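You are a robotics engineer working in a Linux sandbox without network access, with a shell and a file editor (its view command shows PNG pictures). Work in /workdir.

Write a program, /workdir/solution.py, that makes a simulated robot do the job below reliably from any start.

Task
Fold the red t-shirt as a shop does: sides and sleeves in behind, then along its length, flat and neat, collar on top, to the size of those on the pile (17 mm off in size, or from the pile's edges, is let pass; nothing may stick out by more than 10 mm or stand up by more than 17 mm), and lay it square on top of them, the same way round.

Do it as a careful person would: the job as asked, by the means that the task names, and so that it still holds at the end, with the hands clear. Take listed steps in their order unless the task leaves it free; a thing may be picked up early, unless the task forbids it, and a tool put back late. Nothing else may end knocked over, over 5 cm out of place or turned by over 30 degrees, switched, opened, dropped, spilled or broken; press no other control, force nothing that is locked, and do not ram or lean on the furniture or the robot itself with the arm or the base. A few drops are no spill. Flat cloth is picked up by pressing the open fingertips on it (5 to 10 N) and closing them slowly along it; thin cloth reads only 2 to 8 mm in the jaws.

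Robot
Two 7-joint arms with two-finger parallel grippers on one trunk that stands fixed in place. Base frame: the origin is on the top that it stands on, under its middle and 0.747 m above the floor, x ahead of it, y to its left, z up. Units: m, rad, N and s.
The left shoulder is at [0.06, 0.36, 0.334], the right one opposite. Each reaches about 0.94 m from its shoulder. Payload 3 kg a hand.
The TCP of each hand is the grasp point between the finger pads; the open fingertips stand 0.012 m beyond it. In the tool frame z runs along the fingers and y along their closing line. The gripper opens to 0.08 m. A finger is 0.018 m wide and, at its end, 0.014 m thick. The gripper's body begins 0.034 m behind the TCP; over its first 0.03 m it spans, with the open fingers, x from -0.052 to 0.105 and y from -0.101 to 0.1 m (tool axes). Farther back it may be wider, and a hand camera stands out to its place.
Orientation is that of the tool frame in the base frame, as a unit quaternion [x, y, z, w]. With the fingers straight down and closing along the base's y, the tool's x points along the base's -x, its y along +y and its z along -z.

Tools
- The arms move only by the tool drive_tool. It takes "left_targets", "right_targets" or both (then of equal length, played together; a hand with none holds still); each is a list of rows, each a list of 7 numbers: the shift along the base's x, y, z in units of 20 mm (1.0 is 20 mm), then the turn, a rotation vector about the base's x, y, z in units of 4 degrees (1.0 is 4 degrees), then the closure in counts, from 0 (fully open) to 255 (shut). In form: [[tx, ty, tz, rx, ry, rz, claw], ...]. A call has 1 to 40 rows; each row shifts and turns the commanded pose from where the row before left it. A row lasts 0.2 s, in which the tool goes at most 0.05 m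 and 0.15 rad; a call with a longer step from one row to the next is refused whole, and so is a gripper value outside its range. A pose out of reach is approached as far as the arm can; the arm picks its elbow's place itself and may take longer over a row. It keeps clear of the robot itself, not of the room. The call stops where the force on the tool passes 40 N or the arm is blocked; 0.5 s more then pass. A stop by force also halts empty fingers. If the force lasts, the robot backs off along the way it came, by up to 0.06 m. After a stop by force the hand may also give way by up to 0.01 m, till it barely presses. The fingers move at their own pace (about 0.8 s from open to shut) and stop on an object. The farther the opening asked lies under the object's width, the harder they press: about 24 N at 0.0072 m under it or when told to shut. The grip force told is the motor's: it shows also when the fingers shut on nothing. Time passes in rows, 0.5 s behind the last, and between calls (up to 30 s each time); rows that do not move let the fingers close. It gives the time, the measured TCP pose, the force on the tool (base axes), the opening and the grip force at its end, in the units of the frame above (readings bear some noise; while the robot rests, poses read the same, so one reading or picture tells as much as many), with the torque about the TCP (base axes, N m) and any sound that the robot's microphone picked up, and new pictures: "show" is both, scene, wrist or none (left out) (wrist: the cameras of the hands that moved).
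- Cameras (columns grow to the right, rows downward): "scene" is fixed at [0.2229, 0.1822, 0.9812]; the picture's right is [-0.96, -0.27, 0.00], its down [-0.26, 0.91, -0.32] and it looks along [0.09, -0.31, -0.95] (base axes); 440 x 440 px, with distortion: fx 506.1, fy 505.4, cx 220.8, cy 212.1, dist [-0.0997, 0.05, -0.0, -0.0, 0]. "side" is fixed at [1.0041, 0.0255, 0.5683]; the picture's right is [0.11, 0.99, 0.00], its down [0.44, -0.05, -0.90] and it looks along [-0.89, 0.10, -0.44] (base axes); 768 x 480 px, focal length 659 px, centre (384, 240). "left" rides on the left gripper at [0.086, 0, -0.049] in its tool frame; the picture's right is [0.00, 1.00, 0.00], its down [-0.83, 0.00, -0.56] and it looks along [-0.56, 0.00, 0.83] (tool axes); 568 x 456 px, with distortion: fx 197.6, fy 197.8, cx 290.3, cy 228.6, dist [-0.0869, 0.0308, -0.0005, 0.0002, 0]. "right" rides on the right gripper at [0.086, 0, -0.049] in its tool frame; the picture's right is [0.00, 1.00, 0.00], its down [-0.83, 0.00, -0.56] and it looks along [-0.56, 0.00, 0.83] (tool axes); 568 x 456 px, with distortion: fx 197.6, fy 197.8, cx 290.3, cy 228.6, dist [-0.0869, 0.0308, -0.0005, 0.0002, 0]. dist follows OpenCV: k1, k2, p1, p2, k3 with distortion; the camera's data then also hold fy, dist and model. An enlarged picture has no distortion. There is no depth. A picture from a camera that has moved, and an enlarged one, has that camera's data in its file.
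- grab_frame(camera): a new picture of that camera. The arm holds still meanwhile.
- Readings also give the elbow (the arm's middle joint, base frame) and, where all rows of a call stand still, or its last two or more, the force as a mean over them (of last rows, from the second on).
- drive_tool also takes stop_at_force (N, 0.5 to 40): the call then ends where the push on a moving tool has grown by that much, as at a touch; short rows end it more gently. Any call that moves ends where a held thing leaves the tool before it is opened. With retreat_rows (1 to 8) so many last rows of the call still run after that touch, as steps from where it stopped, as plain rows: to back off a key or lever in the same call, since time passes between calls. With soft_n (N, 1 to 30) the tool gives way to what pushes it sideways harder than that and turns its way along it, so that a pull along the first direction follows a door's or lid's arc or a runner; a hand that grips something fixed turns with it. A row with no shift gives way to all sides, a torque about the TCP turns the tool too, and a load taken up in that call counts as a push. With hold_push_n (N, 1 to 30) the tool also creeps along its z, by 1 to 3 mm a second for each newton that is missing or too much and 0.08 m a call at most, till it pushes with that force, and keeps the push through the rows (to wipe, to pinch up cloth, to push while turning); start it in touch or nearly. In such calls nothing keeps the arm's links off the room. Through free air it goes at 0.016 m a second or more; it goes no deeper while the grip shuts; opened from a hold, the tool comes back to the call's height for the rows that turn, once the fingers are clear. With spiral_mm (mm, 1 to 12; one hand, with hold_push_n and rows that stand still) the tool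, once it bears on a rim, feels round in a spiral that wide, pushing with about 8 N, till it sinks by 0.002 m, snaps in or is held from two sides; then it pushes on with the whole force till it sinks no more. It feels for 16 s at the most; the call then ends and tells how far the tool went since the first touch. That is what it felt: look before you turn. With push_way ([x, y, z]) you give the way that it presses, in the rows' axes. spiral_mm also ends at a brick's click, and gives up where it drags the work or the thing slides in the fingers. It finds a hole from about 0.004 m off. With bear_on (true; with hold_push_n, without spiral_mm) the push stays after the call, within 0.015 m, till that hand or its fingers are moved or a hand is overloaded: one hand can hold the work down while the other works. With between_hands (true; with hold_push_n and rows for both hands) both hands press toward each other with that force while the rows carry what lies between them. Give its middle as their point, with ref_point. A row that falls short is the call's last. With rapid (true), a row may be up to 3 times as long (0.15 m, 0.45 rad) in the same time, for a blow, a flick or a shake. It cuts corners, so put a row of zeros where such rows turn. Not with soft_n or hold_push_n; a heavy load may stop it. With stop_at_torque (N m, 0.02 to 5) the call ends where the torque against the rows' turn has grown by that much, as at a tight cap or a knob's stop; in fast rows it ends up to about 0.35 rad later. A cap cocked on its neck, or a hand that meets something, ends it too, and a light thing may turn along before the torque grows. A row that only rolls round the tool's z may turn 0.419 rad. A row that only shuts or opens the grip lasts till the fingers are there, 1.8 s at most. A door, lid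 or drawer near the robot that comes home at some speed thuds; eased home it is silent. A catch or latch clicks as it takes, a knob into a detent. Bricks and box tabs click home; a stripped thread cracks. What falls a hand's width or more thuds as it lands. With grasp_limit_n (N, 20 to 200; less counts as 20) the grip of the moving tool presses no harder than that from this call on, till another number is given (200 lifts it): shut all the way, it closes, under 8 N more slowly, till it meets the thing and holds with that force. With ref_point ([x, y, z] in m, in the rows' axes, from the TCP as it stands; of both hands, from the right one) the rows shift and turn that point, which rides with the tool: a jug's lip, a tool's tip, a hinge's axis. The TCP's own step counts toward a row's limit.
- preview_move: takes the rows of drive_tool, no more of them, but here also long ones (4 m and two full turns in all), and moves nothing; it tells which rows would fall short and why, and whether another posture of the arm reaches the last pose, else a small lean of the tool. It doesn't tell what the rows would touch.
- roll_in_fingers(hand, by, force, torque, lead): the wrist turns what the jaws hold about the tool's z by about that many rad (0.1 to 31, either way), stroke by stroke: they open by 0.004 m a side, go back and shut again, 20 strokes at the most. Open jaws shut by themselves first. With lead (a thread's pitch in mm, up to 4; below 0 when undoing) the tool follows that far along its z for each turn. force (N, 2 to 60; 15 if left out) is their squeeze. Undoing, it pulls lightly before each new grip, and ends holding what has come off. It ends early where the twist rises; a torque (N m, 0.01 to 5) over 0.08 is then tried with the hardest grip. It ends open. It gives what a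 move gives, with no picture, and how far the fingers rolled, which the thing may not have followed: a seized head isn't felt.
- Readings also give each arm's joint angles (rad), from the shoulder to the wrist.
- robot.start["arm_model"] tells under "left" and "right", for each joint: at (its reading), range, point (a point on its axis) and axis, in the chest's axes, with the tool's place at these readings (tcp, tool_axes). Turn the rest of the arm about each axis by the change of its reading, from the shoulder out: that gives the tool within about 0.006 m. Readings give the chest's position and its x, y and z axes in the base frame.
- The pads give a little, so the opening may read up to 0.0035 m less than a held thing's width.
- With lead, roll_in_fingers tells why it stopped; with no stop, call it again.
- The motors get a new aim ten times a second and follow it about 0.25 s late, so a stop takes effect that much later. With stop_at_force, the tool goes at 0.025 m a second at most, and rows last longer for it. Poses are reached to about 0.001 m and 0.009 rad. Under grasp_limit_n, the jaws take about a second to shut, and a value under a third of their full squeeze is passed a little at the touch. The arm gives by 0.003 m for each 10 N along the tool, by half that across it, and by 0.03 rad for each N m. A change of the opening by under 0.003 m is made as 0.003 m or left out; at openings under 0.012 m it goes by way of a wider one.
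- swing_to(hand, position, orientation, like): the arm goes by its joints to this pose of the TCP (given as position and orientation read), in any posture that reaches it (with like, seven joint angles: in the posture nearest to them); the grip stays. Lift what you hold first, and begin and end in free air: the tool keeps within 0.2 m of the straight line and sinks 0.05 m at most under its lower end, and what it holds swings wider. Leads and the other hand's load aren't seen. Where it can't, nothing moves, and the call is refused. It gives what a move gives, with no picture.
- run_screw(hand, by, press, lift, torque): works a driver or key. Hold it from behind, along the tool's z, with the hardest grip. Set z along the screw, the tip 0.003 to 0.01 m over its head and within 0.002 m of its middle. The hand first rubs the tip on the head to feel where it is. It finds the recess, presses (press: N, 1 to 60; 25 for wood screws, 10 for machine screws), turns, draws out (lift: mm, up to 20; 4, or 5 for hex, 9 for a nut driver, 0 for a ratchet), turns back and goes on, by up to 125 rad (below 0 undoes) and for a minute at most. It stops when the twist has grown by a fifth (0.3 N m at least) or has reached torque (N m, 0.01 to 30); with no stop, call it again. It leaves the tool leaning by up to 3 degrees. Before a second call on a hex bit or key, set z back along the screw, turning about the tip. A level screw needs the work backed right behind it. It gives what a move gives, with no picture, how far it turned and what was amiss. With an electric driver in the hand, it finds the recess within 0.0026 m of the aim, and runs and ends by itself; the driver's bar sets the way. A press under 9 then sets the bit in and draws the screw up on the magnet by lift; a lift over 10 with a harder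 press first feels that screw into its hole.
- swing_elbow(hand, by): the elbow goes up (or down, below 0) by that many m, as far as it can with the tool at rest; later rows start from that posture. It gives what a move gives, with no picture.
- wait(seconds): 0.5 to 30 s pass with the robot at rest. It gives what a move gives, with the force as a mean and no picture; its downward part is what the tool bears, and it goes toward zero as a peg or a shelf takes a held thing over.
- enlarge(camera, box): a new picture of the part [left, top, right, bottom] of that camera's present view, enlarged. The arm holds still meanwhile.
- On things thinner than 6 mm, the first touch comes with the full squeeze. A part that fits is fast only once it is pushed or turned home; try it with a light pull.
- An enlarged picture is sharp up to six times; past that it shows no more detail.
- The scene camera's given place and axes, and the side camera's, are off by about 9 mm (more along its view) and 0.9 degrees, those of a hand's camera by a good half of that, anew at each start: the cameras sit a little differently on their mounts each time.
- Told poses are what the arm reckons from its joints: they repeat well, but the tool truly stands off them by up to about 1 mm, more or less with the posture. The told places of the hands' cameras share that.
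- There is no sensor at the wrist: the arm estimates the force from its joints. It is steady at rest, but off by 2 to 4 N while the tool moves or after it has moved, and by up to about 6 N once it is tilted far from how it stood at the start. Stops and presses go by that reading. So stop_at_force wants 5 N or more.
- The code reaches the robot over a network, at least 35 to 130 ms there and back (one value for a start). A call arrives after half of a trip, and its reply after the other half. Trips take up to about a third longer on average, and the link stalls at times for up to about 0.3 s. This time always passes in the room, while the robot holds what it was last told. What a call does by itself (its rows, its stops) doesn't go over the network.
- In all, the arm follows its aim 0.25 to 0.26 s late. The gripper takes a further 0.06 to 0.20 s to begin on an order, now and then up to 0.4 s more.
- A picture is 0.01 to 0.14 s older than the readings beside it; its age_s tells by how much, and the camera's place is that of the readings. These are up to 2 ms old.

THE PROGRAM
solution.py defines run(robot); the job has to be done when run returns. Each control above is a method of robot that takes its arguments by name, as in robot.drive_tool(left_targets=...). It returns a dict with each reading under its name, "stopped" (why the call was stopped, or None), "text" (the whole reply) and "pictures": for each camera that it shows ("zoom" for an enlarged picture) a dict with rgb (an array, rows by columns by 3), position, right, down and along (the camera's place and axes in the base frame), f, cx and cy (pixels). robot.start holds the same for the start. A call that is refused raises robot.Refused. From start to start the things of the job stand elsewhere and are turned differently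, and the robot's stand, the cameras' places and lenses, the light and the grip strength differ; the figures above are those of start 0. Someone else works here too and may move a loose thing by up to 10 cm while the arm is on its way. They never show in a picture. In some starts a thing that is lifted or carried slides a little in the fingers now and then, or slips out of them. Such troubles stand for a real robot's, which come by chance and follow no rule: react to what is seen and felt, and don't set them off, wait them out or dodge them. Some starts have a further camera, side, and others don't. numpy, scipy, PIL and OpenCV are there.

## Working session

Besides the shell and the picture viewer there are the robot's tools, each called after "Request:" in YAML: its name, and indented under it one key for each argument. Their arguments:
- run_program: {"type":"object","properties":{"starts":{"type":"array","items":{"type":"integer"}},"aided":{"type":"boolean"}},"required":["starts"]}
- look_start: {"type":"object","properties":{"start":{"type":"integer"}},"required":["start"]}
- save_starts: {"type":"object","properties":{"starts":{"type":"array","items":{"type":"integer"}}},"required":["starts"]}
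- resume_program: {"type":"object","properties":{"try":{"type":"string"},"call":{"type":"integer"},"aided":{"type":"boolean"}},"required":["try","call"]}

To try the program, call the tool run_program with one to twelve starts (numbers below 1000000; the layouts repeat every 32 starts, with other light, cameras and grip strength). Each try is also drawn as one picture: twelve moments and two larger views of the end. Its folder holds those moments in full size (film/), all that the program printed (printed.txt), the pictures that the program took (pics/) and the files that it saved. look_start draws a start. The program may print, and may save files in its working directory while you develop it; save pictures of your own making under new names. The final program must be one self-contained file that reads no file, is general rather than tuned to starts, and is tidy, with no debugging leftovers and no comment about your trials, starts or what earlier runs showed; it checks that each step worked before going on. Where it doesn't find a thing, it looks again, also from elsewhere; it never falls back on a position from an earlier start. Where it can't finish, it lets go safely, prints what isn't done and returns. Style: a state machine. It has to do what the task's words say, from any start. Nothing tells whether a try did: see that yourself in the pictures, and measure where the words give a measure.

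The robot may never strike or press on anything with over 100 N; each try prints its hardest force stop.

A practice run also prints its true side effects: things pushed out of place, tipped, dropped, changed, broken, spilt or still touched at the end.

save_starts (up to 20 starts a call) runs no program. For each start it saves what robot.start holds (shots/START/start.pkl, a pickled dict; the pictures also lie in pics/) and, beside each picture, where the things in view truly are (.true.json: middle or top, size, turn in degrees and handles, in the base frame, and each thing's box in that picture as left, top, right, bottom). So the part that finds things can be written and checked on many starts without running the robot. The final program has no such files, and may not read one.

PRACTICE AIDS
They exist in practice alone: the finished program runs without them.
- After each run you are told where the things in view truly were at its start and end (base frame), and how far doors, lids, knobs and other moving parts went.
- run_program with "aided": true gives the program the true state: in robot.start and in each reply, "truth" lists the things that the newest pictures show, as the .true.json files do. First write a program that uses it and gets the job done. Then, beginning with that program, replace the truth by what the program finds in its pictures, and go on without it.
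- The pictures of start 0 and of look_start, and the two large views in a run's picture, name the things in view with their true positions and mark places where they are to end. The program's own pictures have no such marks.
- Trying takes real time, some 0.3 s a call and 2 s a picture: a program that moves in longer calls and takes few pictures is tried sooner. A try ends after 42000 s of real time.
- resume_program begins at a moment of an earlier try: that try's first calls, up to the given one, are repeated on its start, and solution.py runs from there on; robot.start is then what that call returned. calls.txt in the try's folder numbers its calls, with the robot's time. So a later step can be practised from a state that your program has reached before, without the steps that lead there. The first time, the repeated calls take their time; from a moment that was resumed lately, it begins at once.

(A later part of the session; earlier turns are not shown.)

```bash
cd /workdir/dev; sed -n 1,300p m40_hands.py
```

```text
# ----------------------------------------------------------------------------------------------
# Handling cloth
# ----------------------------------------------------------------------------------------------

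# Heights of the fingertips: on the way to cloth, under its surface for a light push, and above that push to skim it.
HOVER, LIGHT_PUSH, SKIM = 0.09, 0.002, 0.005
# With how many newtons a hand pushes on the pile to draw it along, and how far the pile stays behind.
FIRM_PUSH, LAG = 11, 0.004
# How much of a folded shirt is taken between the fingers to carry it, and how far it then hangs down.
BITE, HANGING = 0.07, 0.183
WORK_AREA = ((-0.1, -0.75), (0.75, 0.75))
# Poses of the left hand for a wide view, as place, yaw and pitch; those of the right hand are opposite.
WIDE_VIEWS = (([0.375, 0.3, 0.49], 0, 22), ([0.33, 0.5, 0.47], 35, 10), ([0.36, 0.22, 0.49], -10, 0))


class Grip:
    """Where to pinch, along which heading the fingers close, and by how many degrees that may be off."""

    def __init__(self, place, closing, play=12, opening=0.03, lean=(0.0, 0.0)):
        self.place, self.closing, self.play = np.asarray(place, float), closing, play
        self.opening, self.lean = opening, lean


def part(ways, first, last=None):
    return {hand: w[first:last] for hand, w in ways.items()}


def tip_rise(pitch):
    """How high the middle of a pitched fingertip stands when its edge touches."""
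    return 0.008 * abs(math.sin(math.radians(pitch)))


def touching(way):
    """Where the middle of the fingertips stands when they touch a waypoint's place with their lower edge."""
    return way.tip + at(-0.007 * np.clip(way.pitch / 25, -1, 1) * direction(way.yaw), tip_rise(way.pitch))


def excess(*amounts):
    """The sum of the squares of those amounts that are above zero, in square centimetres."""
    return sum(np.maximum(0, 100 * amount) ** 2 for amount in amounts)


def mirrored(half):
    """The corners round a shape, from those along its left half."""
    return np.vstack([half, np.array(half)[::-1] * [1, -1, 1]])


def filled(corners):
    """Places all over the shape with these corners, and last its middle four times; further columns are blended along."""
    corners = np.array(corners, float)
    rim = np.vstack([np.linspace(a, b, int(norm((b - a)[:2]) / 0.08) + 1, endpoint=False)
                     for a, b in zip(corners, np.roll(corners, -1, axis=0))])
    middle = rim.mean(axis=0)
    return np.vstack([rim, (rim[::2] + middle) / 2, [middle] * 4])


def scattered(places, prices, count):
    """The numbers of up to so many of the places, by price, with no two close together."""
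    prices, chosen = prices.copy(), []
    while len(chosen) < count and prices.min() < np.inf:
        chosen.append(prices.argmin())
        prices[np.linalg.norm(places - places[chosen[-1]], axis=1) < 0.045] = np.inf
    return chosen


class Bench:
    """The robot at its table: looks, finds room, and pinches, carries and lets go of cloth."""

    def __init__(self, robot):
        self.robot, self.body = robot, Body(robot)
        self.table = self.pile = None
        self.missed, self.doubt = [], False
        self.camera_shifts = {hand: np.zeros(3) for hand in HANDS}
        self.camera_turns = {hand: np.zeros(3) for hand in HANDS}

    def set_pile(self, pile):
        self.pile = self.body.pile = pile

    # Looking

    def picture(self, hand, data=None):
        picture = Picture(data or self.robot.grab_frame(camera=hand)["pictures"][hand])
        picture.correct(self.body.measured(hand), self.camera_shifts[hand], self.camera_turns[hand])
        return picture

    def enlarged(self, hand, picture, points):
        pixels = np.clip(picture.project(points), 0, picture.size)
        box = np.r_[pixels.min(axis=0), pixels.max(axis=0)].astype(int)
        if (box[2:] - box[:2]).min() < 20:
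            return picture
        return self.picture(hand, self.robot.enlarge(camera=hand, box=box.tolist())["pictures"]["zoom"])

    def go(self, ways):
        """Takes empty hands to these waypoints, one for each."""
        ways = {h: [w] for h, w in ways.items() if norm(self.body.now[h].pose[:3] - w.tip) > 0.01}
        if ways:
            self.begin(self.body.plan([ways]))

    def view(self, place, yaw, pitch):
        """Takes the left hand to this pose, and the right one opposite."""
        self.go({h: Way(np.multiply(place, [1, SIDE[h], 1]), yaw * SIDE[h], pitch, give=EXACT) for h in HANDS})

    def rest(self):
        """Takes the hands to where they see the table from the mast to its edge."""
        deep = np.interp(self.table.far, [0.52, 0.68], [0, 1])
        self.view(rest_place("left") + 0.08 * deep * UP, 0, 18 - 3 * deep)

    def stand_aside(self, hand):
        self.go({hand: Way(np.array([0.31, 0.58 * SIDE[hand], 0.3]), 40 * SIDE[hand], 10, give=EXACT)})

    def look(self, thickness=0.005):
        """The outline of the red shirt on the table, seen by both hands."""
        height = self.table.height + thickness
        self.rest()
        for next_view in (*WIDE_VIEWS, None):
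            pictures = {h: self.picture(h) for h in HANDS}
            rough = Outline(pictures.values(), is_red, height, self.table, Grid(*WORK_AREA, 0.005))
            if rough.area > 0.006:
                low, high = rough.points.min(axis=0) - 0.05, rough.points.max(axis=0) + 0.05
                corners = np.array([[x, y, height] for x in (low[0], high[0]) for y in (low[1], high[1])])
                outline = Outline([self.enlarged(h, p, corners) for h, p in pictures.items()],
                                  is_red, height, self.table, Grid(low, high, 0.0015))
                if outline.area > 0.006:
                    return outline
            if next_view:
                self.view(*next_view)
        raise Lost("the red t-shirt is not in sight")

    def look_down(self, place, height, shifts=(0.0,)):
        """Close pictures of this place from above, with a hand shifted sideways by so much for each."""
        hand = self.nearest_first(place)[0]
        bearing = heading(place - self.body.arms[hand].foot)
        upright, slanted = ([{hand: [Way(at(Frame(place, yaw).place([ahead, shift]), height + 0.25), yaw, pitch, give=EXACT)
                                     for shift in shifts]} for yaw in bearing + np.array([0, 30, -30, 70, -70])]
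                            for ahead, pitch in ((0.063, 18), (-0.01, 0)))
        plan = self.body.plan(upright if self.cost(upright) < math.inf else slanted)
        corners = np.array([at(place + 0.2 * direction(a), height) for a in range(0, 360, 30)])
        self.begin(plan)
        pictures = [self.enlarged(hand, self.picture(hand), corners)]
        for way in plan.ways[hand][1:]:
            self.check(self.body.move({hand: [way]}))
            pictures.append(self.enlarged(hand, self.picture(hand), corners))
        return pictures

    def measure_pile(self, shifts=(0.0,)):
        """Measures the pile from close above, and from its new place if it has been moved. Gives the pictures."""
        for _ in range(3):
            aim = self.pile.middle
            pictures = self.look_down(aim, self.pile.top, shifts)
            self.pile.measure(pictures[-1:], self.table)
            if norm(self.pile.middle - aim) < 0.04:
                break
        return pictures

    def look_at_pile(self, *colours, pictures=None):
        """The outline of what lies on the pile, for each of these colours."""
        middle, top = self.pile.middle, self.pile.top
        pictures, grid = pictures or self.look_down(middle, top), Grid(middle - 0.2, middle + 0.2, 0.0015)
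        return [Outline(pictures, colour, top + 0.011, self.table, grid) for colour in colours]

    def unmoved(self, outline, hand, place):
        """Whether the hand's camera still sees the outline round this place."""
        grid = Grid(place[:2] - 0.08, place[:2] + 0.08, 0.002)
        picture = self.picture(hand)
        rgb, seen = grid.flatten(picture, outline.height)
        seen &= picture.unhidden(np.dstack([grid.xy, np.full(grid.shape, outline.height)])) & outline.shows(grid.xy)
        inside = seen & (outline.grid.sample(outline.plain, grid.xy) > 0.012)
        outside = seen & (outline.depth(grid.xy) < -0.02)
        if not outside.any():
            return True
        red = is_red(*tones(rgb, outside))
        return (inside & ~red).sum() <= 0.15 * inside.sum() and (outside & red).sum() <= 0.15 * outside.sum()

    # Finding room

    def awkward(self, hand, xy, height):
        """A rough price for bringing the fingertips to these places."""
        arms = self.body.arms
        own, other, mast = (np.linalg.norm(xy - p, axis=-1) for p in (arms[hand].foot, arms[OTHER[hand]].foot, 0))
        passing = (xy[..., 0] - arms[hand].foot[0]) / own * norm(arms["left"].foot - arms["right"].foot)
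        amounts = [np.interp(height, [0.1, 0.33], [0.235, 0.15]) - own, (own - 0.74) / 3, own - 0.86, 0.22 - other,
                   (0.16 - passing) * (own > 0.65),
                   np.interp(height, [0.1, 0.2], [0.16, 0.13]) - mast, (0.1 - self.pile.beside(xy)) * (height < 0.04)]
        return (excess(*amounts, *[xy @ normal + 0.12 - far for normal, far in self.body.walls])
                + 0.05 * (height < 0.1) * excess(0.31 - own, 0.25 - mast))

    def crowded(self, xy, margin=0.0, overhang=0.0):
        """A rough price for laying cloth at these places."""
        return excess(0.015 + margin - overhang - self.table.inset(xy), 0.03 + margin + self.table.beyond_sides(xy),
                      2 * (0.015 + margin - self.pile.beside(xy)),
                      5 * (0.075 + margin - np.linalg.norm(xy, axis=-1)),
                      1.5 * (margin - beside_plates(xy)))

    def sites(self, angles, cloth, hands, price=None, count=3):
        """The frames that leave the most room, the best one first.

        In the frame's own axes, cloth lists the corners with the overhang allowed there, and hands lists
        each hand's places with their heights. price adds to that, by origin and angle.
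        """
        origins = Grid((0.0, -0.5), (0.68, 0.5), 0.0125).xy.reshape(-1, 2)
        angles, cloth = np.array(angles, float), filled(cloth)
        cloth[-4:, 2] = -0.07  # with its middle near the edge, cloth slides off the table
        prices = np.zeros((len(angles), len(origins)))
        for row, angle in zip(prices, angles):
            turn = Frame((0, 0), angle)
            row += 0.5 * self.crowded(origins[:, None] + turn.place(cloth[:, :2]), overhang=cloth[:, 2]).sum(axis=1)
            good = row < row.min() + 150
            row[good] += price(origins[good], angle) if price else 0
            for hand, places in hands.items():
                places = np.array(places, float)
                row[good] += self.awkward(hand, origins[good, None] + turn.place(places[:, :2]), places[:, 2]).sum(axis=1)
            row[~good] = np.inf
        found, dearest = [], 2 * prices.min() + 30
        while len(found) < count and prices.min() < dearest:
            i, j = np.unravel_index(prices.argmin(), prices.shape)
            found.append(Frame(origins[j], angles[i]))
            prices[np.ix_(np.abs(wrap(angles - angles[i])) < 12, np.linalg.norm(origins - origins[j], axis=1) < 0.03)] = np.inf
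        return found

    def routes(self, shifts, cloth=None):
        """For each of these shifts of the pile, a price for drawing it there and the shift at which the route bends."""
        rim = self.pile.frame.place(packet_pattern()[::4])
        bends = shifts[:, None] * [[0.5, 0.5], [1, 0], [0, 1], [1, 0.4], [0.4, 1]]
        prices = 0
        for stop in (bends / 3, 2 * bends / 3, bends, *(bends + share * (shifts[:, None] - bends) for share in (0.3, 0.6, 1))):
            rims = rim + stop[:, :, None]
            plate_gap = np.minimum(beside_plates(rim).min() - 0.003 + 0.2 * np.linalg.norm(stop, axis=-1, keepdims=True), 0.018)
            prices += excess(plate_gap - beside_plates(rims), 0.07 - np.linalg.norm(rims, axis=-1),
                             -0.03 - self.table.inset(rims), cloth.depth(rims) + 0.02 if cloth else 0).max(axis=-1)
        prices += 0.5 * excess(0.004 - self.table.inset(rims), self.table.beyond_sides(rims)).max(axis=-1)
        prices = 20 * prices + 30 * (np.linalg.norm(bends, axis=-1) + np.linalg.norm(shifts[:, None] - bends, axis=-1))
        return prices.min(axis=1), bends[np.arange(len(shifts)), prices.argmin(axis=1)]

    def open_place(self, hand):
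        """The middle of the free part of the table."""
        ring = [[*(0.15 * direction(a)), 0] for a in range(0, 360, 45)]
        return self.sites([0], ring, {hand: [[0, 0, 0]]},
                          lambda origins, _: 20 * np.linalg.norm(origins - [0.32, 0], axis=1), 1)[0].origin

    # Moving

    @staticmethod
    def check(stopped):
        if stopped:
            raise Trouble(f"a move was stopped: {stopped}")

    def begin(self, plan):
        """Takes the hands to the start of a plan, by way of free air where they are hemmed in."""
        for escape in (self.lift, self.withdraw):
            with contextlib.suppress(NoWay):
                return self.check(self.body.begin(plan))
            escape()
        return self.check(self.body.begin(plan))

    def easy_grip(self, hand, place, opening, lean=(0.0, 0.0)):
        """A grip for which the hand may stand as it suits the arm."""
        return Grip(place, heading(place - self.body.arms[hand].foot) + 90, 60, opening, lean)

    def pinching(self, grips, carry, level=None):
        """The ways to take these grips, carry them along these waypoints and let go: one for each turn of the hands."""
        level, choices = self.table.height if level is None else level, []
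        for hand, grip in grips.items():
            bearing = heading(grip.place - self.body.arms[hand].foot)
            end = next(way.tip for way in reversed(carry[hand]) if way.tip is not None)
            leave = [Way(claw=claw_for(grip.opening)), Way(end + 0.03 * UP),
                     Way(end + 0.05 * UP + 0.06 * unit(rest_place(hand) - end), give=FREE)]
            choices.append([[Way(at(grip.place, level + HOVER), bearing + turn, give=(grip.play, 20, 0), lean=grip.lean),
                             Way(at(grip.place, level + 0.03)), Way(at(grip.place, level), claw=claw_for(grip.opening))]
                            + carry[hand] + leave
                            for turn in sorted((wrap(grip.closing + k - bearing) for k in (90, -90)), key=abs)])
        return [dict(zip(grips, ways)) for ways in itertools.product(*choices)]

    def drawing(self, hand, grip, middle):
        """The ways to lift cloth that lies round this middle by one grip, and to lay it down across the table."""
        cloth = mirrored([[0, 0.07, 0], [0.12, 0.11, 0.02], [0.3, 0.1, 0.03], [0.52, 0.02, 0]])
        hands = {hand: [[-0.03, 0, 0.53], [0.45, 0, 0.07], [0.52, 0, 0], [0.535, 0, 0]], OTHER[hand]: [[0, 0, 0]]}
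        level, across, options = self.table.height, 90 * SIDE[hand], []
        for site in self.sites(across + np.arange(-45, 46, 5), cloth, hands, lambda origins, angle: (
                ((angle - across) / 30) ** 2 + 0.1 * excess(-SIDE[hand] * origins[:, 1] - 0.22)
                + 10 * np.linalg.norm(origins + 0.26 * direction(angle) - [0.33, 0], axis=1)), 4):
            ways = [Way(at((grip.place + middle) / 2, level + 0.2), give=FREE),
                    Way(at(site.place([-0.03, 0]), level + 0.53), give=FREE), Way(rows=2),
                    Way(at(site.place([0.08, 0]), level + 0.42), give=FREE),
                    Way(at(site.place([0.45, 0]), level + 0.07), give=FREE),
                    Way(at(site.place([0.52, 0]), level + 0.02), give=FREE)]
            options += self.pinching({hand: grip}, {hand: ways})
        return options

    def spreading(self, grips, turns, margin):
        """The ways to hang cloth between two grips and lay it down away from the robot, to within a margin of the edge.

        The fingers close by so many degrees off the line between the hands.
        """
        apart = norm(grips["left"].place - grips["right"].place)
        half = np.clip(0.44, apart + 0.005, apart + 0.06) / 2
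        cloth = mirrored([[0, 0.16, 0], [0.15, 0.17, 0], [0.3, 0.22, 0.11]])
        hands = {h: [[-0.04, SIDE[h] * half, 0.33], [0.28, SIDE[h] * half, 0.02], [0.17, SIDE[h] * half, 0.02],
                     [0, SIDE[h] * 0.15, 0]] for h in HANDS}
```

```bash
cd /workdir/dev; sed -n 300,570p m40_hands.py; cat m00_head.py
```

```text
                     [0, SIDE[h] * 0.15, 0]] for h in HANDS}
        level, options = self.table.height, []
        for site in self.sites(range(-30, 31, 5), cloth, hands, lambda origins, angle: (
                (angle / 15) ** 2 + 20 * np.linalg.norm(origins - [0.16, 0], axis=1)
                + 200 * np.maximum(0, 0.33 - self.table.inset(origins)))):
            room = min(self.table.inset(site.place([0, side * half])) for side in (1, -1))
            end = min(0.28, (room - margin) / (site.axes[0] @ self.table.normal))
            path = [(0.12, 0.365, 0.24), (-0.04, 0.365, 0.24), (-0.01, 0.29, 0.14), (end, 0.305 - end, 0.24)]
            last = end - 0.3 * (0.28 - end)
            ways = {h: [Way(at(site.place([along, SIDE[h] * half]), level + height), give=FREE, speed=speed)
                        for along, height, speed in path] + [Way(at(site.place([last, SIDE[h] * half]), level + 0.02))]
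                    for h in HANDS}
            for hand, turn in zip(HANDS, turns):
                ways[hand][0].spin = wrap(site.angle + 90 * SIDE[hand] + turn - grips[hand].closing)
            options += self.pinching(grips, ways)
        return options

    def folding(self, spans, closing, opening, thickness):
        """The ways to fold with both hands. Each span is a place to pinch and the place to lay it on."""
        def apart(start):
            outward = start - spans[:, 0].mean(axis=0)
            return np.interp(norm(outward), [0.06, 0.13], [22, 0]) * unit(outward)

        def grip(start, end):
            """Both fingers bear, the outer one a little more. After misses they open wider, and then close the other way."""
            misses = self.misses(start)
            square = direction(closing + 90 + 90 * (misses == 2 and norm(apart(start)) < 5))
            return Grip(start, heading(square) - 90, 15, opening + 0.006 * misses,
                        apart(start) @ square * square + 1.5 * unit(start - end))

        def arc(start, end):
            middle, level = (start + end) / 2, self.table.height + 0.008
            ways = [Way(at(middle + (start - middle) * math.cos(a), level + 0.75 * norm(start - middle) * math.sin(a)),
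                        speed=0.15) for a in np.radians([45, 90, 135])]
            ways[1].give, ways[1].lean = (15, 20, 20), apart(start)
            return ways + [Way(at(end, self.table.height + thickness), give=(15, 20, 12),
                               lean=20 * unit(end - start) + apart(start), speed=0.12)]

        orders = sorted((dict(zip(HANDS, np.array(order))) for order in (spans, spans[::-1])),
                        key=lambda order: sum(self.awkward(h, span, 0).sum() - 20 * SIDE[h] * span[0, 1]
                                              for h, span in order.items()))
        return [ways for order in orders for ways in self.pinching(
            {h: grip(*span) for h, span in order.items()}, {h: arc(*span) for h, span in order.items()})]

    def sliding(self, places, frame, goal):
        """The ways to slide cloth from one frame to another with both hands, on two of these places of its own."""
        turn, middle = wrap(goal.angle - frame.angle), places.mean(axis=0)
        steps = int(abs(turn) // 15) + 1
        paths = np.array([frame.toward(goal, share, middle).place(places) for share in np.linspace(0, 1, steps + 1)])
        left, right = ((self.awkward(h, paths, 0) + excess(0.035 - self.table.inset(paths))).max(axis=0) for h in HANDS)
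        apart = paths[:, :, None] - paths[:, None]
        prices = left[:, None] + right + (0.3 * excess(0.24 - np.linalg.norm(apart, axis=-1))
                                          + 0.02 * excess(0.15 - apart[..., 1])).max(axis=0)
        # Cloth that trails behind a hand stays smooth; far ahead of both hands it wrinkles.
        drifts = Frame((0, 0), frame.angle + turn / 2).own(paths[-1, ::3] - paths[0, ::3])
        drifts /= np.maximum(np.linalg.norm(drifts, axis=1, keepdims=True), 0.05)
        offsets = places[::3] - places[:, None]
        ahead = (np.linalg.norm(offsets, axis=-1) * np.linalg.norm(drifts, axis=1) + (offsets * drifts).sum(axis=-1)) / 2
        prices += 3 * excess(np.minimum(ahead[:, None], ahead) - 0.05).mean(axis=-1)
        options, pairs = [], np.indices(prices.shape).reshape(2, -1).T
        for pair in pairs[scattered(places[pairs].reshape(-1, 4), prices.ravel(), 8)]:
            options += self.pinching(
                {h: Grip(paths[0, i], heading(paths[:, i].mean(axis=0) - self.body.arms[h].foot) + 90 - turn / 2, 60, 0.02)
                 for h, i in zip(HANDS, pair)},
                {h: [Way(at(place, self.table.height), spin=turn / steps, speed=0.1) for place in paths[1:, i]]
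                 for h, i in zip(HANDS, pair)})
        return options

    def stroking(self, frame, flap, width, half=BODY):
        """The ways to stroke open a flap of this width, while the other hand holds the shirt down from behind."""
        rim, way = FLAPS[flap]
        first, last = frame.place(rim.mean(axis=0) + np.outer([-min(2 * width + 0.035, 0.275), 0.025], way))
        opening = min(0.7 * norm(rim[-1] - rim[0]), 0.075)
        level, along, options = self.table.height, unit(last - first), []
        holds = frame.place(Grid((0.025, 0.04 - half), (0.22 + 0.11 * abs(way[1]), half - 0.03), 0.02).xy.reshape(-1, 2))
        gaps = np.linalg.norm(first - holds, axis=1) + 1e-6
        prices = (0.3 * excess(0.24 - gaps) + 0.1 * excess(0.93 - (first - holds) @ along / gaps)
                  + excess(0.04 - self.table.inset(holds)))
        for hand in self.nearest_first(last):
            holder = OTHER[hand]
            crossed = 0.02 * excess(0.1 - SIDE[holder] * (holds - first)[:, 1])
            for hold in holds[scattered(holds, prices + crossed + self.awkward(holder, holds, 0), 2)]:
                options += self.pinching(
                    {holder: self.easy_grip(holder, hold, 0.05), hand: Grip(first, heading(along) + 90, 12, opening, 5 * along)},
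                    {holder: [Way(at(hold, level))] * 2,
                     hand: [Way(at(place, level + SKIM), speed=0.1) for place in (first, last)]})
        return options

    def laying(self, frame, level, pile, hands=HANDS):
        """The ways to lift a folded shirt by its fold and lay it on a pile, collar end first.

        The pinches reach in as far as the sleeves, so that the side folds don't swing open as it hangs.
        """
        goal, hang = pile.frame, pile.top + HANGING
        turn = wrap(goal.angle - frame.angle)
        halfway = Frame((frame.place([0.08, 0]) + goal.place([0.225, 0])) / 2, frame.angle + turn / 2)
        halfway.origin[0] = max(halfway.origin[0], 0.3)
        steps = [(frame, 0.04, level + 0.1, 0, 15), (frame, 0.08, hang + 0.03, 0, 25),
                 (halfway, 0, hang + 0.04, turn / 2, 30), (goal, 0.217, hang + 0.03, turn / 2, 35),
                 (goal, 0.207, hang, 0, 35), (goal, 0.115, hang - 0.092, 0, 30), (goal, BITE - 0.024, pile.top + 0.014, 0, 12)]
        grips, ways = {}, {}
        for hand in hands:
            side = SIDE[hand] * np.sign(goal.axes[1, 1]) * (len(hands) - 1)
            grips[hand] = Grip(frame.place([BITE / 2 - 0.004, 0.05 * side]), frame.angle, 3 + 5 * abs(side),
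                               BITE + 0.008, 15 * side * frame.axes[1])
            ways[hand] = [Way(at(site.place([along, 0.05 * side]), height), give=(3 * abs(side), 12, roll), spin=spin,
                              lean=20 * side * site.axes[1], speed=0.15, rows=8 if height == hang else 3)
                          for site, along, height, spin, roll in steps]
        return self.pinching(grips, ways, level)

    def dragging(self, legs):
        """The ways to draw the pile through these shifts, by a hand on its top."""
        places, top = self.pile.middle + np.array(legs), self.pile.top
        return [ways for hand in self.nearest_first(places[0]) for ways in self.pinching(
            {hand: Grip(self.pile.middle, heading(places[0] - self.body.arms[hand].foot) + 90, 60, 0.075)},
            {hand: [Way(at(self.pile.middle, top), rows=4)] + [Way(at(place, top), speed=0.08) for place in places]}, top)]

    def patting(self, place, opening, play):
        """The ways to press on the top of the pile at this place, with the fingers across it to within so many degrees."""
        grip, top = Grip(place, self.pile.frame.angle + 90, play, opening), self.pile.top
        return [ways for hand in self.nearest_first(place) for ways in self.pinching({hand: grip}, {hand: [Way(at(place, top))]}, top)]

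    def nearest_first(self, place):
        return sorted(HANDS, key=lambda hand: norm(place - self.body.arms[hand].foot))

    def cost(self, options, enough=14.0, pile=None):
        """The cost of the easiest of these moves with the pile standing so; infinite where there is no way."""
        self.body.pile = pile or self.pile
        try:
            return self.body.plan(options, enough).cost
        except NoWay:
            return math.inf
        finally:
            self.body.pile = self.pile

    def holds(self, hand):
        return self.body.now[hand].claw == SHUT and self.body.opening(hand) > 0.0008

    def misses(self, place):
        """How often a pinch near this place has taken no cloth since the last one that held."""
        return min(3, sum(norm(place - missed) < 0.07 for missed in self.missed))

    def yielded(self, hand):
        """How far the fingertips stand above the place that they are told."""
        return self.body.tip(hand)[2] - self.body.now[hand].pose[2]

    def press(self, ways, thickness):
        """Goes gently down toward these waypoints till the fingertips bear on cloth of at most this thickness.

        The push is felt by how far the arm gives. Gives the places to tell the hands for a light push. These
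        always lie above the table top, on which the closing fingers would judder.
        """
        body = self.body
        floors = {h: touching(w) for h, w in ways.items()}
        self.check(body.move({h: [Way(floors[h] + (thickness + left) * UP, claw=w.claw, speed=speed)
                                  for left, speed in ((0.024, 0.15), (0.009, 0.04), (0.004, 0.013))] for h, w in ways.items()}))
        unloaded, free = {h: np.clip(self.yielded(h), -0.004, 0.001) for h in ways}, body.last
        lowest = {h: self.table.height + tip_rise(w.pitch) + 0.0005 - unloaded[h] for h, w in ways.items()}

        def bears(hand):
            force = body.last[hand + "_ft_force"][2] - free[hand + "_ft_force"][2]
            return (self.yielded(hand) - unloaded[hand] > (0.0008 if force > 2 else 0.0016)
                    or body.now[hand].pose[2] < lowest[hand] + 0.0002)

        for _ in range(round((thickness + 0.02) / 0.0025)):
            steps = {h: [Way(at(floors[h], max(body.now[h].pose[2] - 0.0025, lowest[h])))] for h in ways if not bears(h)}
            if not steps:
                return {h: at(floors[h], max(body.tip(h)[2] - unloaded[h] - LIGHT_PUSH, lowest[h])) for h in ways}
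            if body.fell_short():
                break
            self.check(body.move(steps))
        raise Trouble("the fingertips found nothing to bear on")

    def touch(self, plan, outline, thickness):
        """Sets the fingertips on the cloth as planned, unless it has been moved. Gives the places for a light push."""
        self.begin(plan)
        # A tall heap looks different from close by, so the second look is trusted.
        self.doubt = bool(outline) and not self.doubt and not all(self.unmoved(outline, h, w[2].tip) for h, w in plan.ways.items())
        if self.doubt:
            raise Trouble("the t-shirt is no longer where it was seen")
        return self.press({h: w[2] for h, w in plan.ways.items()}, thickness)

    def pinch(self, plan, outline, thickness):
        """Takes the grips of a plan. Gives the rest of the plan."""
        body, tips = self.body, self.touch(plan, outline, thickness)
        for _ in range(4):
            openings = np.arange(max(map(body.opening, tips)), 0.012, -0.006)
            # Cloth that buckles between the closing fingers may stop the move.
            stopped = body.move({h: [Way(tip, claw=claw_for(opening)) for opening in openings]
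                                 + [Way(claw=SHUT), Way(tip + 0.011 * UP)] for h, tip in tips.items()})
            if not stopped:
                break
        self.check(stopped)
        empty = [tip[:2] for hand, tip in tips.items() if not self.holds(hand)]
        self.missed = self.missed + empty if empty else []
        if empty:
            raise Trouble("a pinch took no cloth")
        return part(plan.ways, 3)

    def push(self, plan, outline, thickness, force=None):
        """Sets the open fingertips on cloth and takes them along a plan from that height, lightly or with this force."""
        body, tips = self.body, self.touch(plan, outline, thickness)
        ways = {h: [Way(w.tip + tip - plan.ways[h][2].tip, w.yaw, w.pitch, w.roll, EXACT, rows=w.rows, speed=w.speed)
                    for w in plan.ways[h][2:]] for h, tip in tips.items()}
        options = {"hold_push_n": force, "push_way": [0, 0, -1]} if force else {}
        self.check(body.move(part(ways, 0, -3), jolts=3, **options))
        self.leave(ways)
        body.take_reading(body.last, ways if force else ())

    def drag(self, shift, thickness, cloth=None):
        """Draws the pile along by this shift, round the outline of cloth on the table."""
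        bend = self.routes(shift[None], cloth)[1][0]
        self.stand_aside(self.nearest_first(self.pile.middle + bend)[1])
        self.push(self.body.plan(self.dragging((bend, shift + LAG * unit(shift - bend)))), None, thickness, FIRM_PUSH)
        self.set_pile(self.pile.moved(shift))

    def carry(self, ways):
        """Carries the pinched cloth along the rest of a plan and lets go of it."""
        self.check(self.body.move(part(ways, 0, -3)))
        if not all(self.holds(hand) for hand in ways):
            raise Trouble("the cloth slipped out of the fingers")
        self.leave(ways)

    def leave(self, ways):
        """Makes the last steps of a plan, which open the hands and lift them, as far as there is room."""
        self.check(self.try_moves(part(ways, -3, last) for last in (None, -1, -2)))

    def try_moves(self, moves):
        """Makes the first of these moves that there is room for, on the model and as the robot sees it."""
        stopped = None
        for ways in moves:
            with contextlib.suppress(NoWay):
                stopped = self.body.move(ways)
                if not (stopped and self.body.fell_short()):
                    break
                self.body.raise_elbows(ways)
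        return stopped

    def let_go(self):
        """Puts down on the table whatever is held, opens the hands and lifts them clear."""
        body, level = self.body, self.table.height
        holding = [h for h in HANDS if self.holds(h)]
        if holding and max(body.tip(h)[2] for h in holding) > level + 0.05:
            middle = np.mean([body.tip(h) for h in holding], axis=0)
            shift = at(self.open_place(holding[0]) - middle[:2], 0)
            self.try_moves({h: [Way(body.tip(h) + share * shift, give=FREE),
                                Way(at(body.tip(h) + share * shift, level + height), give=FREE)] for h in holding}
                           for height in (0.05, 0.1) for share in (1.0, 0.7, 0.4))
        body.move({h: [Way(claw=claw_for(0.04))] for h in HANDS})
        self.lift()

    def lift(self):
        """Raises the hands that are low, and takes them apart."""
        body = self.body
        for hand in sorted(HANDS, key=lambda h: -body.tip(h)[2]):
            tip = body.tip(hand)
            outward, apart = unit(tip[:2] - body.arms[hand].foot), unit((tip - body.tip(OTHER[hand]))[:2])
            shifts = 0.04 * apart, 0.06 * outward, 0.1 * direction(0), -0.08 * outward
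            self.try_moves({hand: [Way(tip + at(shift, 0.1) / 4), Way(at(tip[:2] + shift, body.table + height), give=give)]}
                           for height in (0.2, 0.1) if body.table + height > tip[2] + 0.02
                           for give in (FREE, None) for shift in shifts)

    def withdraw(self):
        """Takes each hand toward a place in front of its own shoulder, in the posture that the arm has."""
        for hand in HANDS:
            tip, home = self.body.tip(hand), np.array([0.36, 0.42 * SIDE[hand], 0.38])
            self.try_moves({hand: [Way(tip + share * (home - tip), give=FREE)]} for share in (1.0, 0.6, 0.3))
import contextlib
import copy
import itertools
import math
import re

import cv2
import numpy as np
from scipy import ndimage, optimize
from scipy.spatial.transform import Rotation

HANDS = ("left", "right")
OTHER = {"left": "right", "right": "left"}
SIDE = {"left": 1.0, "right": -1.0}
UP = np.array([0.0, 0.0, 1.0])
SHUT = 255


class Trouble(Exception):
    """A step did not work out; the message says what is amiss."""


class NoWay(Trouble):
    """A planned move is out of reach or not clear."""


class Lost(Trouble):
    """The t-shirt is not where the hands look for it."""


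class Untidy(Trouble):
    """The folds came out so badly that the t-shirt has to be spread out again."""


def unit(v):
    v = np.asarray(v, float)
    return v / max(np.linalg.norm(v), 1e-9)


def norm(v):
    return float(np.linalg.norm(v))


def perp(v):
    return np.array([-v[1], v[0]])


def heading(v):
    return math.degrees(math.atan2(v[1], v[0]))


def direction(degrees):
    return np.array([math.cos(math.radians(degrees)), math.sin(math.radians(degrees))])


def wrap(degrees):
    return (degrees + 180.0) % 360.0 - 180.0


def at(xy, z):
    return np.array([xy[0], xy[1], z], float)


def claw_for(opening):
    return max(0, round(SHUT * (1.0 - opening / 0.08)))
```

```bash
cd /workdir/dev; mkdir -p old/ctx18; cp m*.py old/ctx18/; sed -i 's/^FIRM_PUSH, LAG = 11, 0.004/FIRM_PUSH, LAG = 10, 0.004/' m40_hands.py; cat t29.py; time python3 t29.py 079
```

```text
"""every lay on the pile: packet picture, result picture, true hem and neck"""
from ov import *
from top import P
ims=[]; runs=[os.path.basename(d) for a in sys.argv[1:] for d in sorted(glob.glob(f'../runs/{a}*'))]
def view(p,f,z,txt):
    g=S.Grid((-0.03,-0.125),(0.27,0.125),0.001); xy=f.place(g.xy); px=p.project(np.dstack([xy,np.full(g.shape,z)])).astype(np.float32)
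    im=cv2.remap(p.rgb,px[...,0],px[...,1],cv2.INTER_LINEAR); cv2.rectangle(im,tuple(np.int32(g.index(np.array([0,-.0915]))[::-1])),tuple(np.int32(g.index(np.array([.221,.0915]))[::-1])),(0,255,0),1); ims.append((im[::-1,::-1],txt))
for run in runs:
    sn=snaps(run); L=log(run); LK=None
    for k in [k for k in sn if sn[k]['state']=='carry']:
        LK=LK or looks(run); n,ps,b,T,grips=[x for x in LK if x[0]<=k+4][-1]; o=draw(ps,b,T,grips)[1]; f=sn[k]['job']['frame']; pile=sn[k]['bench']['pile']
        k2=min([q for q in sn if q>k and sn[q]['state'] in('recover','finish','return_pile')],default=None)
        if k2 is None or not any(k<q<k2 and sn[q]['state']=='check_pile' for q in sn): continue
        view(min(ps,key=lambda p:S.norm(p.position[:2]-o.middle)),f,o.height+.007,run[4:])
        e=[e for e in L[:k2+3] if e['call']=='enlarge'][-1]; p,_=P(run,e['n'],e['kw']['camera'])
        view(p,pile.frame,pile.top+.011,''); r=S.Outline([p],S.is_red,pile.top+.011,b['table'],S.Grid(pile.middle-.2,pile.middle+.2,.0015)); own=pile.frame.own(r.points); q=f.own(o.points)
        es=[e for e in L[k:k+30] if e['call']=='drive_tool' and any(e['kw'].get(h+'_targets') and e['kw'][h+'_targets'][-1][6]==255 for h in S.HANDS)]
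        s=f"{run[:3]} {run[9:]} packet {1000*q[:,0].min():3.0f} {1000*q[:,0].max():.0f} w{1000*np.ptp(q[:,1]):.0f} o{[round(1000*es[0][h+'_opening']) for h in S.HANDS if es[0]['kw'].get(h+'_targets')]} result x {1000*own[:,0].min():3.0f} {1000*own[:,0].max():.0f} L{1000*np.ptp(own[:,0]):.0f} y {1000*own[:,1].min():4.0f} {1000*own[:,1].max():3.0f} W{1000*np.ptp(own[:,1]):.0f}"
        R=[t for e in L[:k2+3] for t in e.get('truth') or [] if 'red' in t['name']]
        if R: R=R[-1]; s+=f" | table hem {(1000*f.own(np.array(T['own_corners'][:2]))[:,0]).round()} pile hem {(1000*pile.frame.own(np.array(R['own_corners'][:2]))[:,0]).round()} neck {1000*pile.frame.own(R['neck'])[0]:.0f} size {R.get('size')} top {1000*(R['top_z']-pile.top):.0f}"
        print(s)
sheet(ims[-32:],8,195,234)
079 359 packet  -3 198 w173 o[11, 12] result x  -5 219 L225 y  -97  96 W193
079 363 packet   2 186 w192 o[19, 17] result x   1 227 L226 y  -99 101 W200
079 366 packet  -1 203 w172 o[11, 8] result x   2 237 L235 y  -86  93 W179
079 367 packet   1 189 w178 o[10, 11] result x  -4 230 L234 y  -93  95 W188
079 369 packet  15 205 w171 o[8, 8] result x   8 235 L227 y  -92  88 W181
079 370 packet  -1 203 w163 o[10, 10] result x  -1 217 L218 y -104  73 W177
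079 375 packet  -1 205 w173 o[19, 17] result x   2 222 L220 y  -86  89 W175
079 376 packet  -0 192 w194 o[12, 14] result x   4 229 L225 y -114 109 W223
079 376 packet  -6 206 w183 o[18, 17] result x  -1 228 L229 y  -99 112 W211
079 379 packet  -3 193 w176 o[9, 12] result x  -4 230 L234 y -104  87 W191
079 380 packet  -1 225 w178 o[10, 10] result x  -4 214 L218 y  -85  91 W176
079 383 packet  -3 220 w172 o[11, 12] result x  -2 212 L214 y  -93  86 W178
079 383 packet  -2 223 w189 o[12, 11] result x  -7 219 L226 y -108  87 W195
real	0m3.842s
user	0m3.601s
sys	0m0.344s
```

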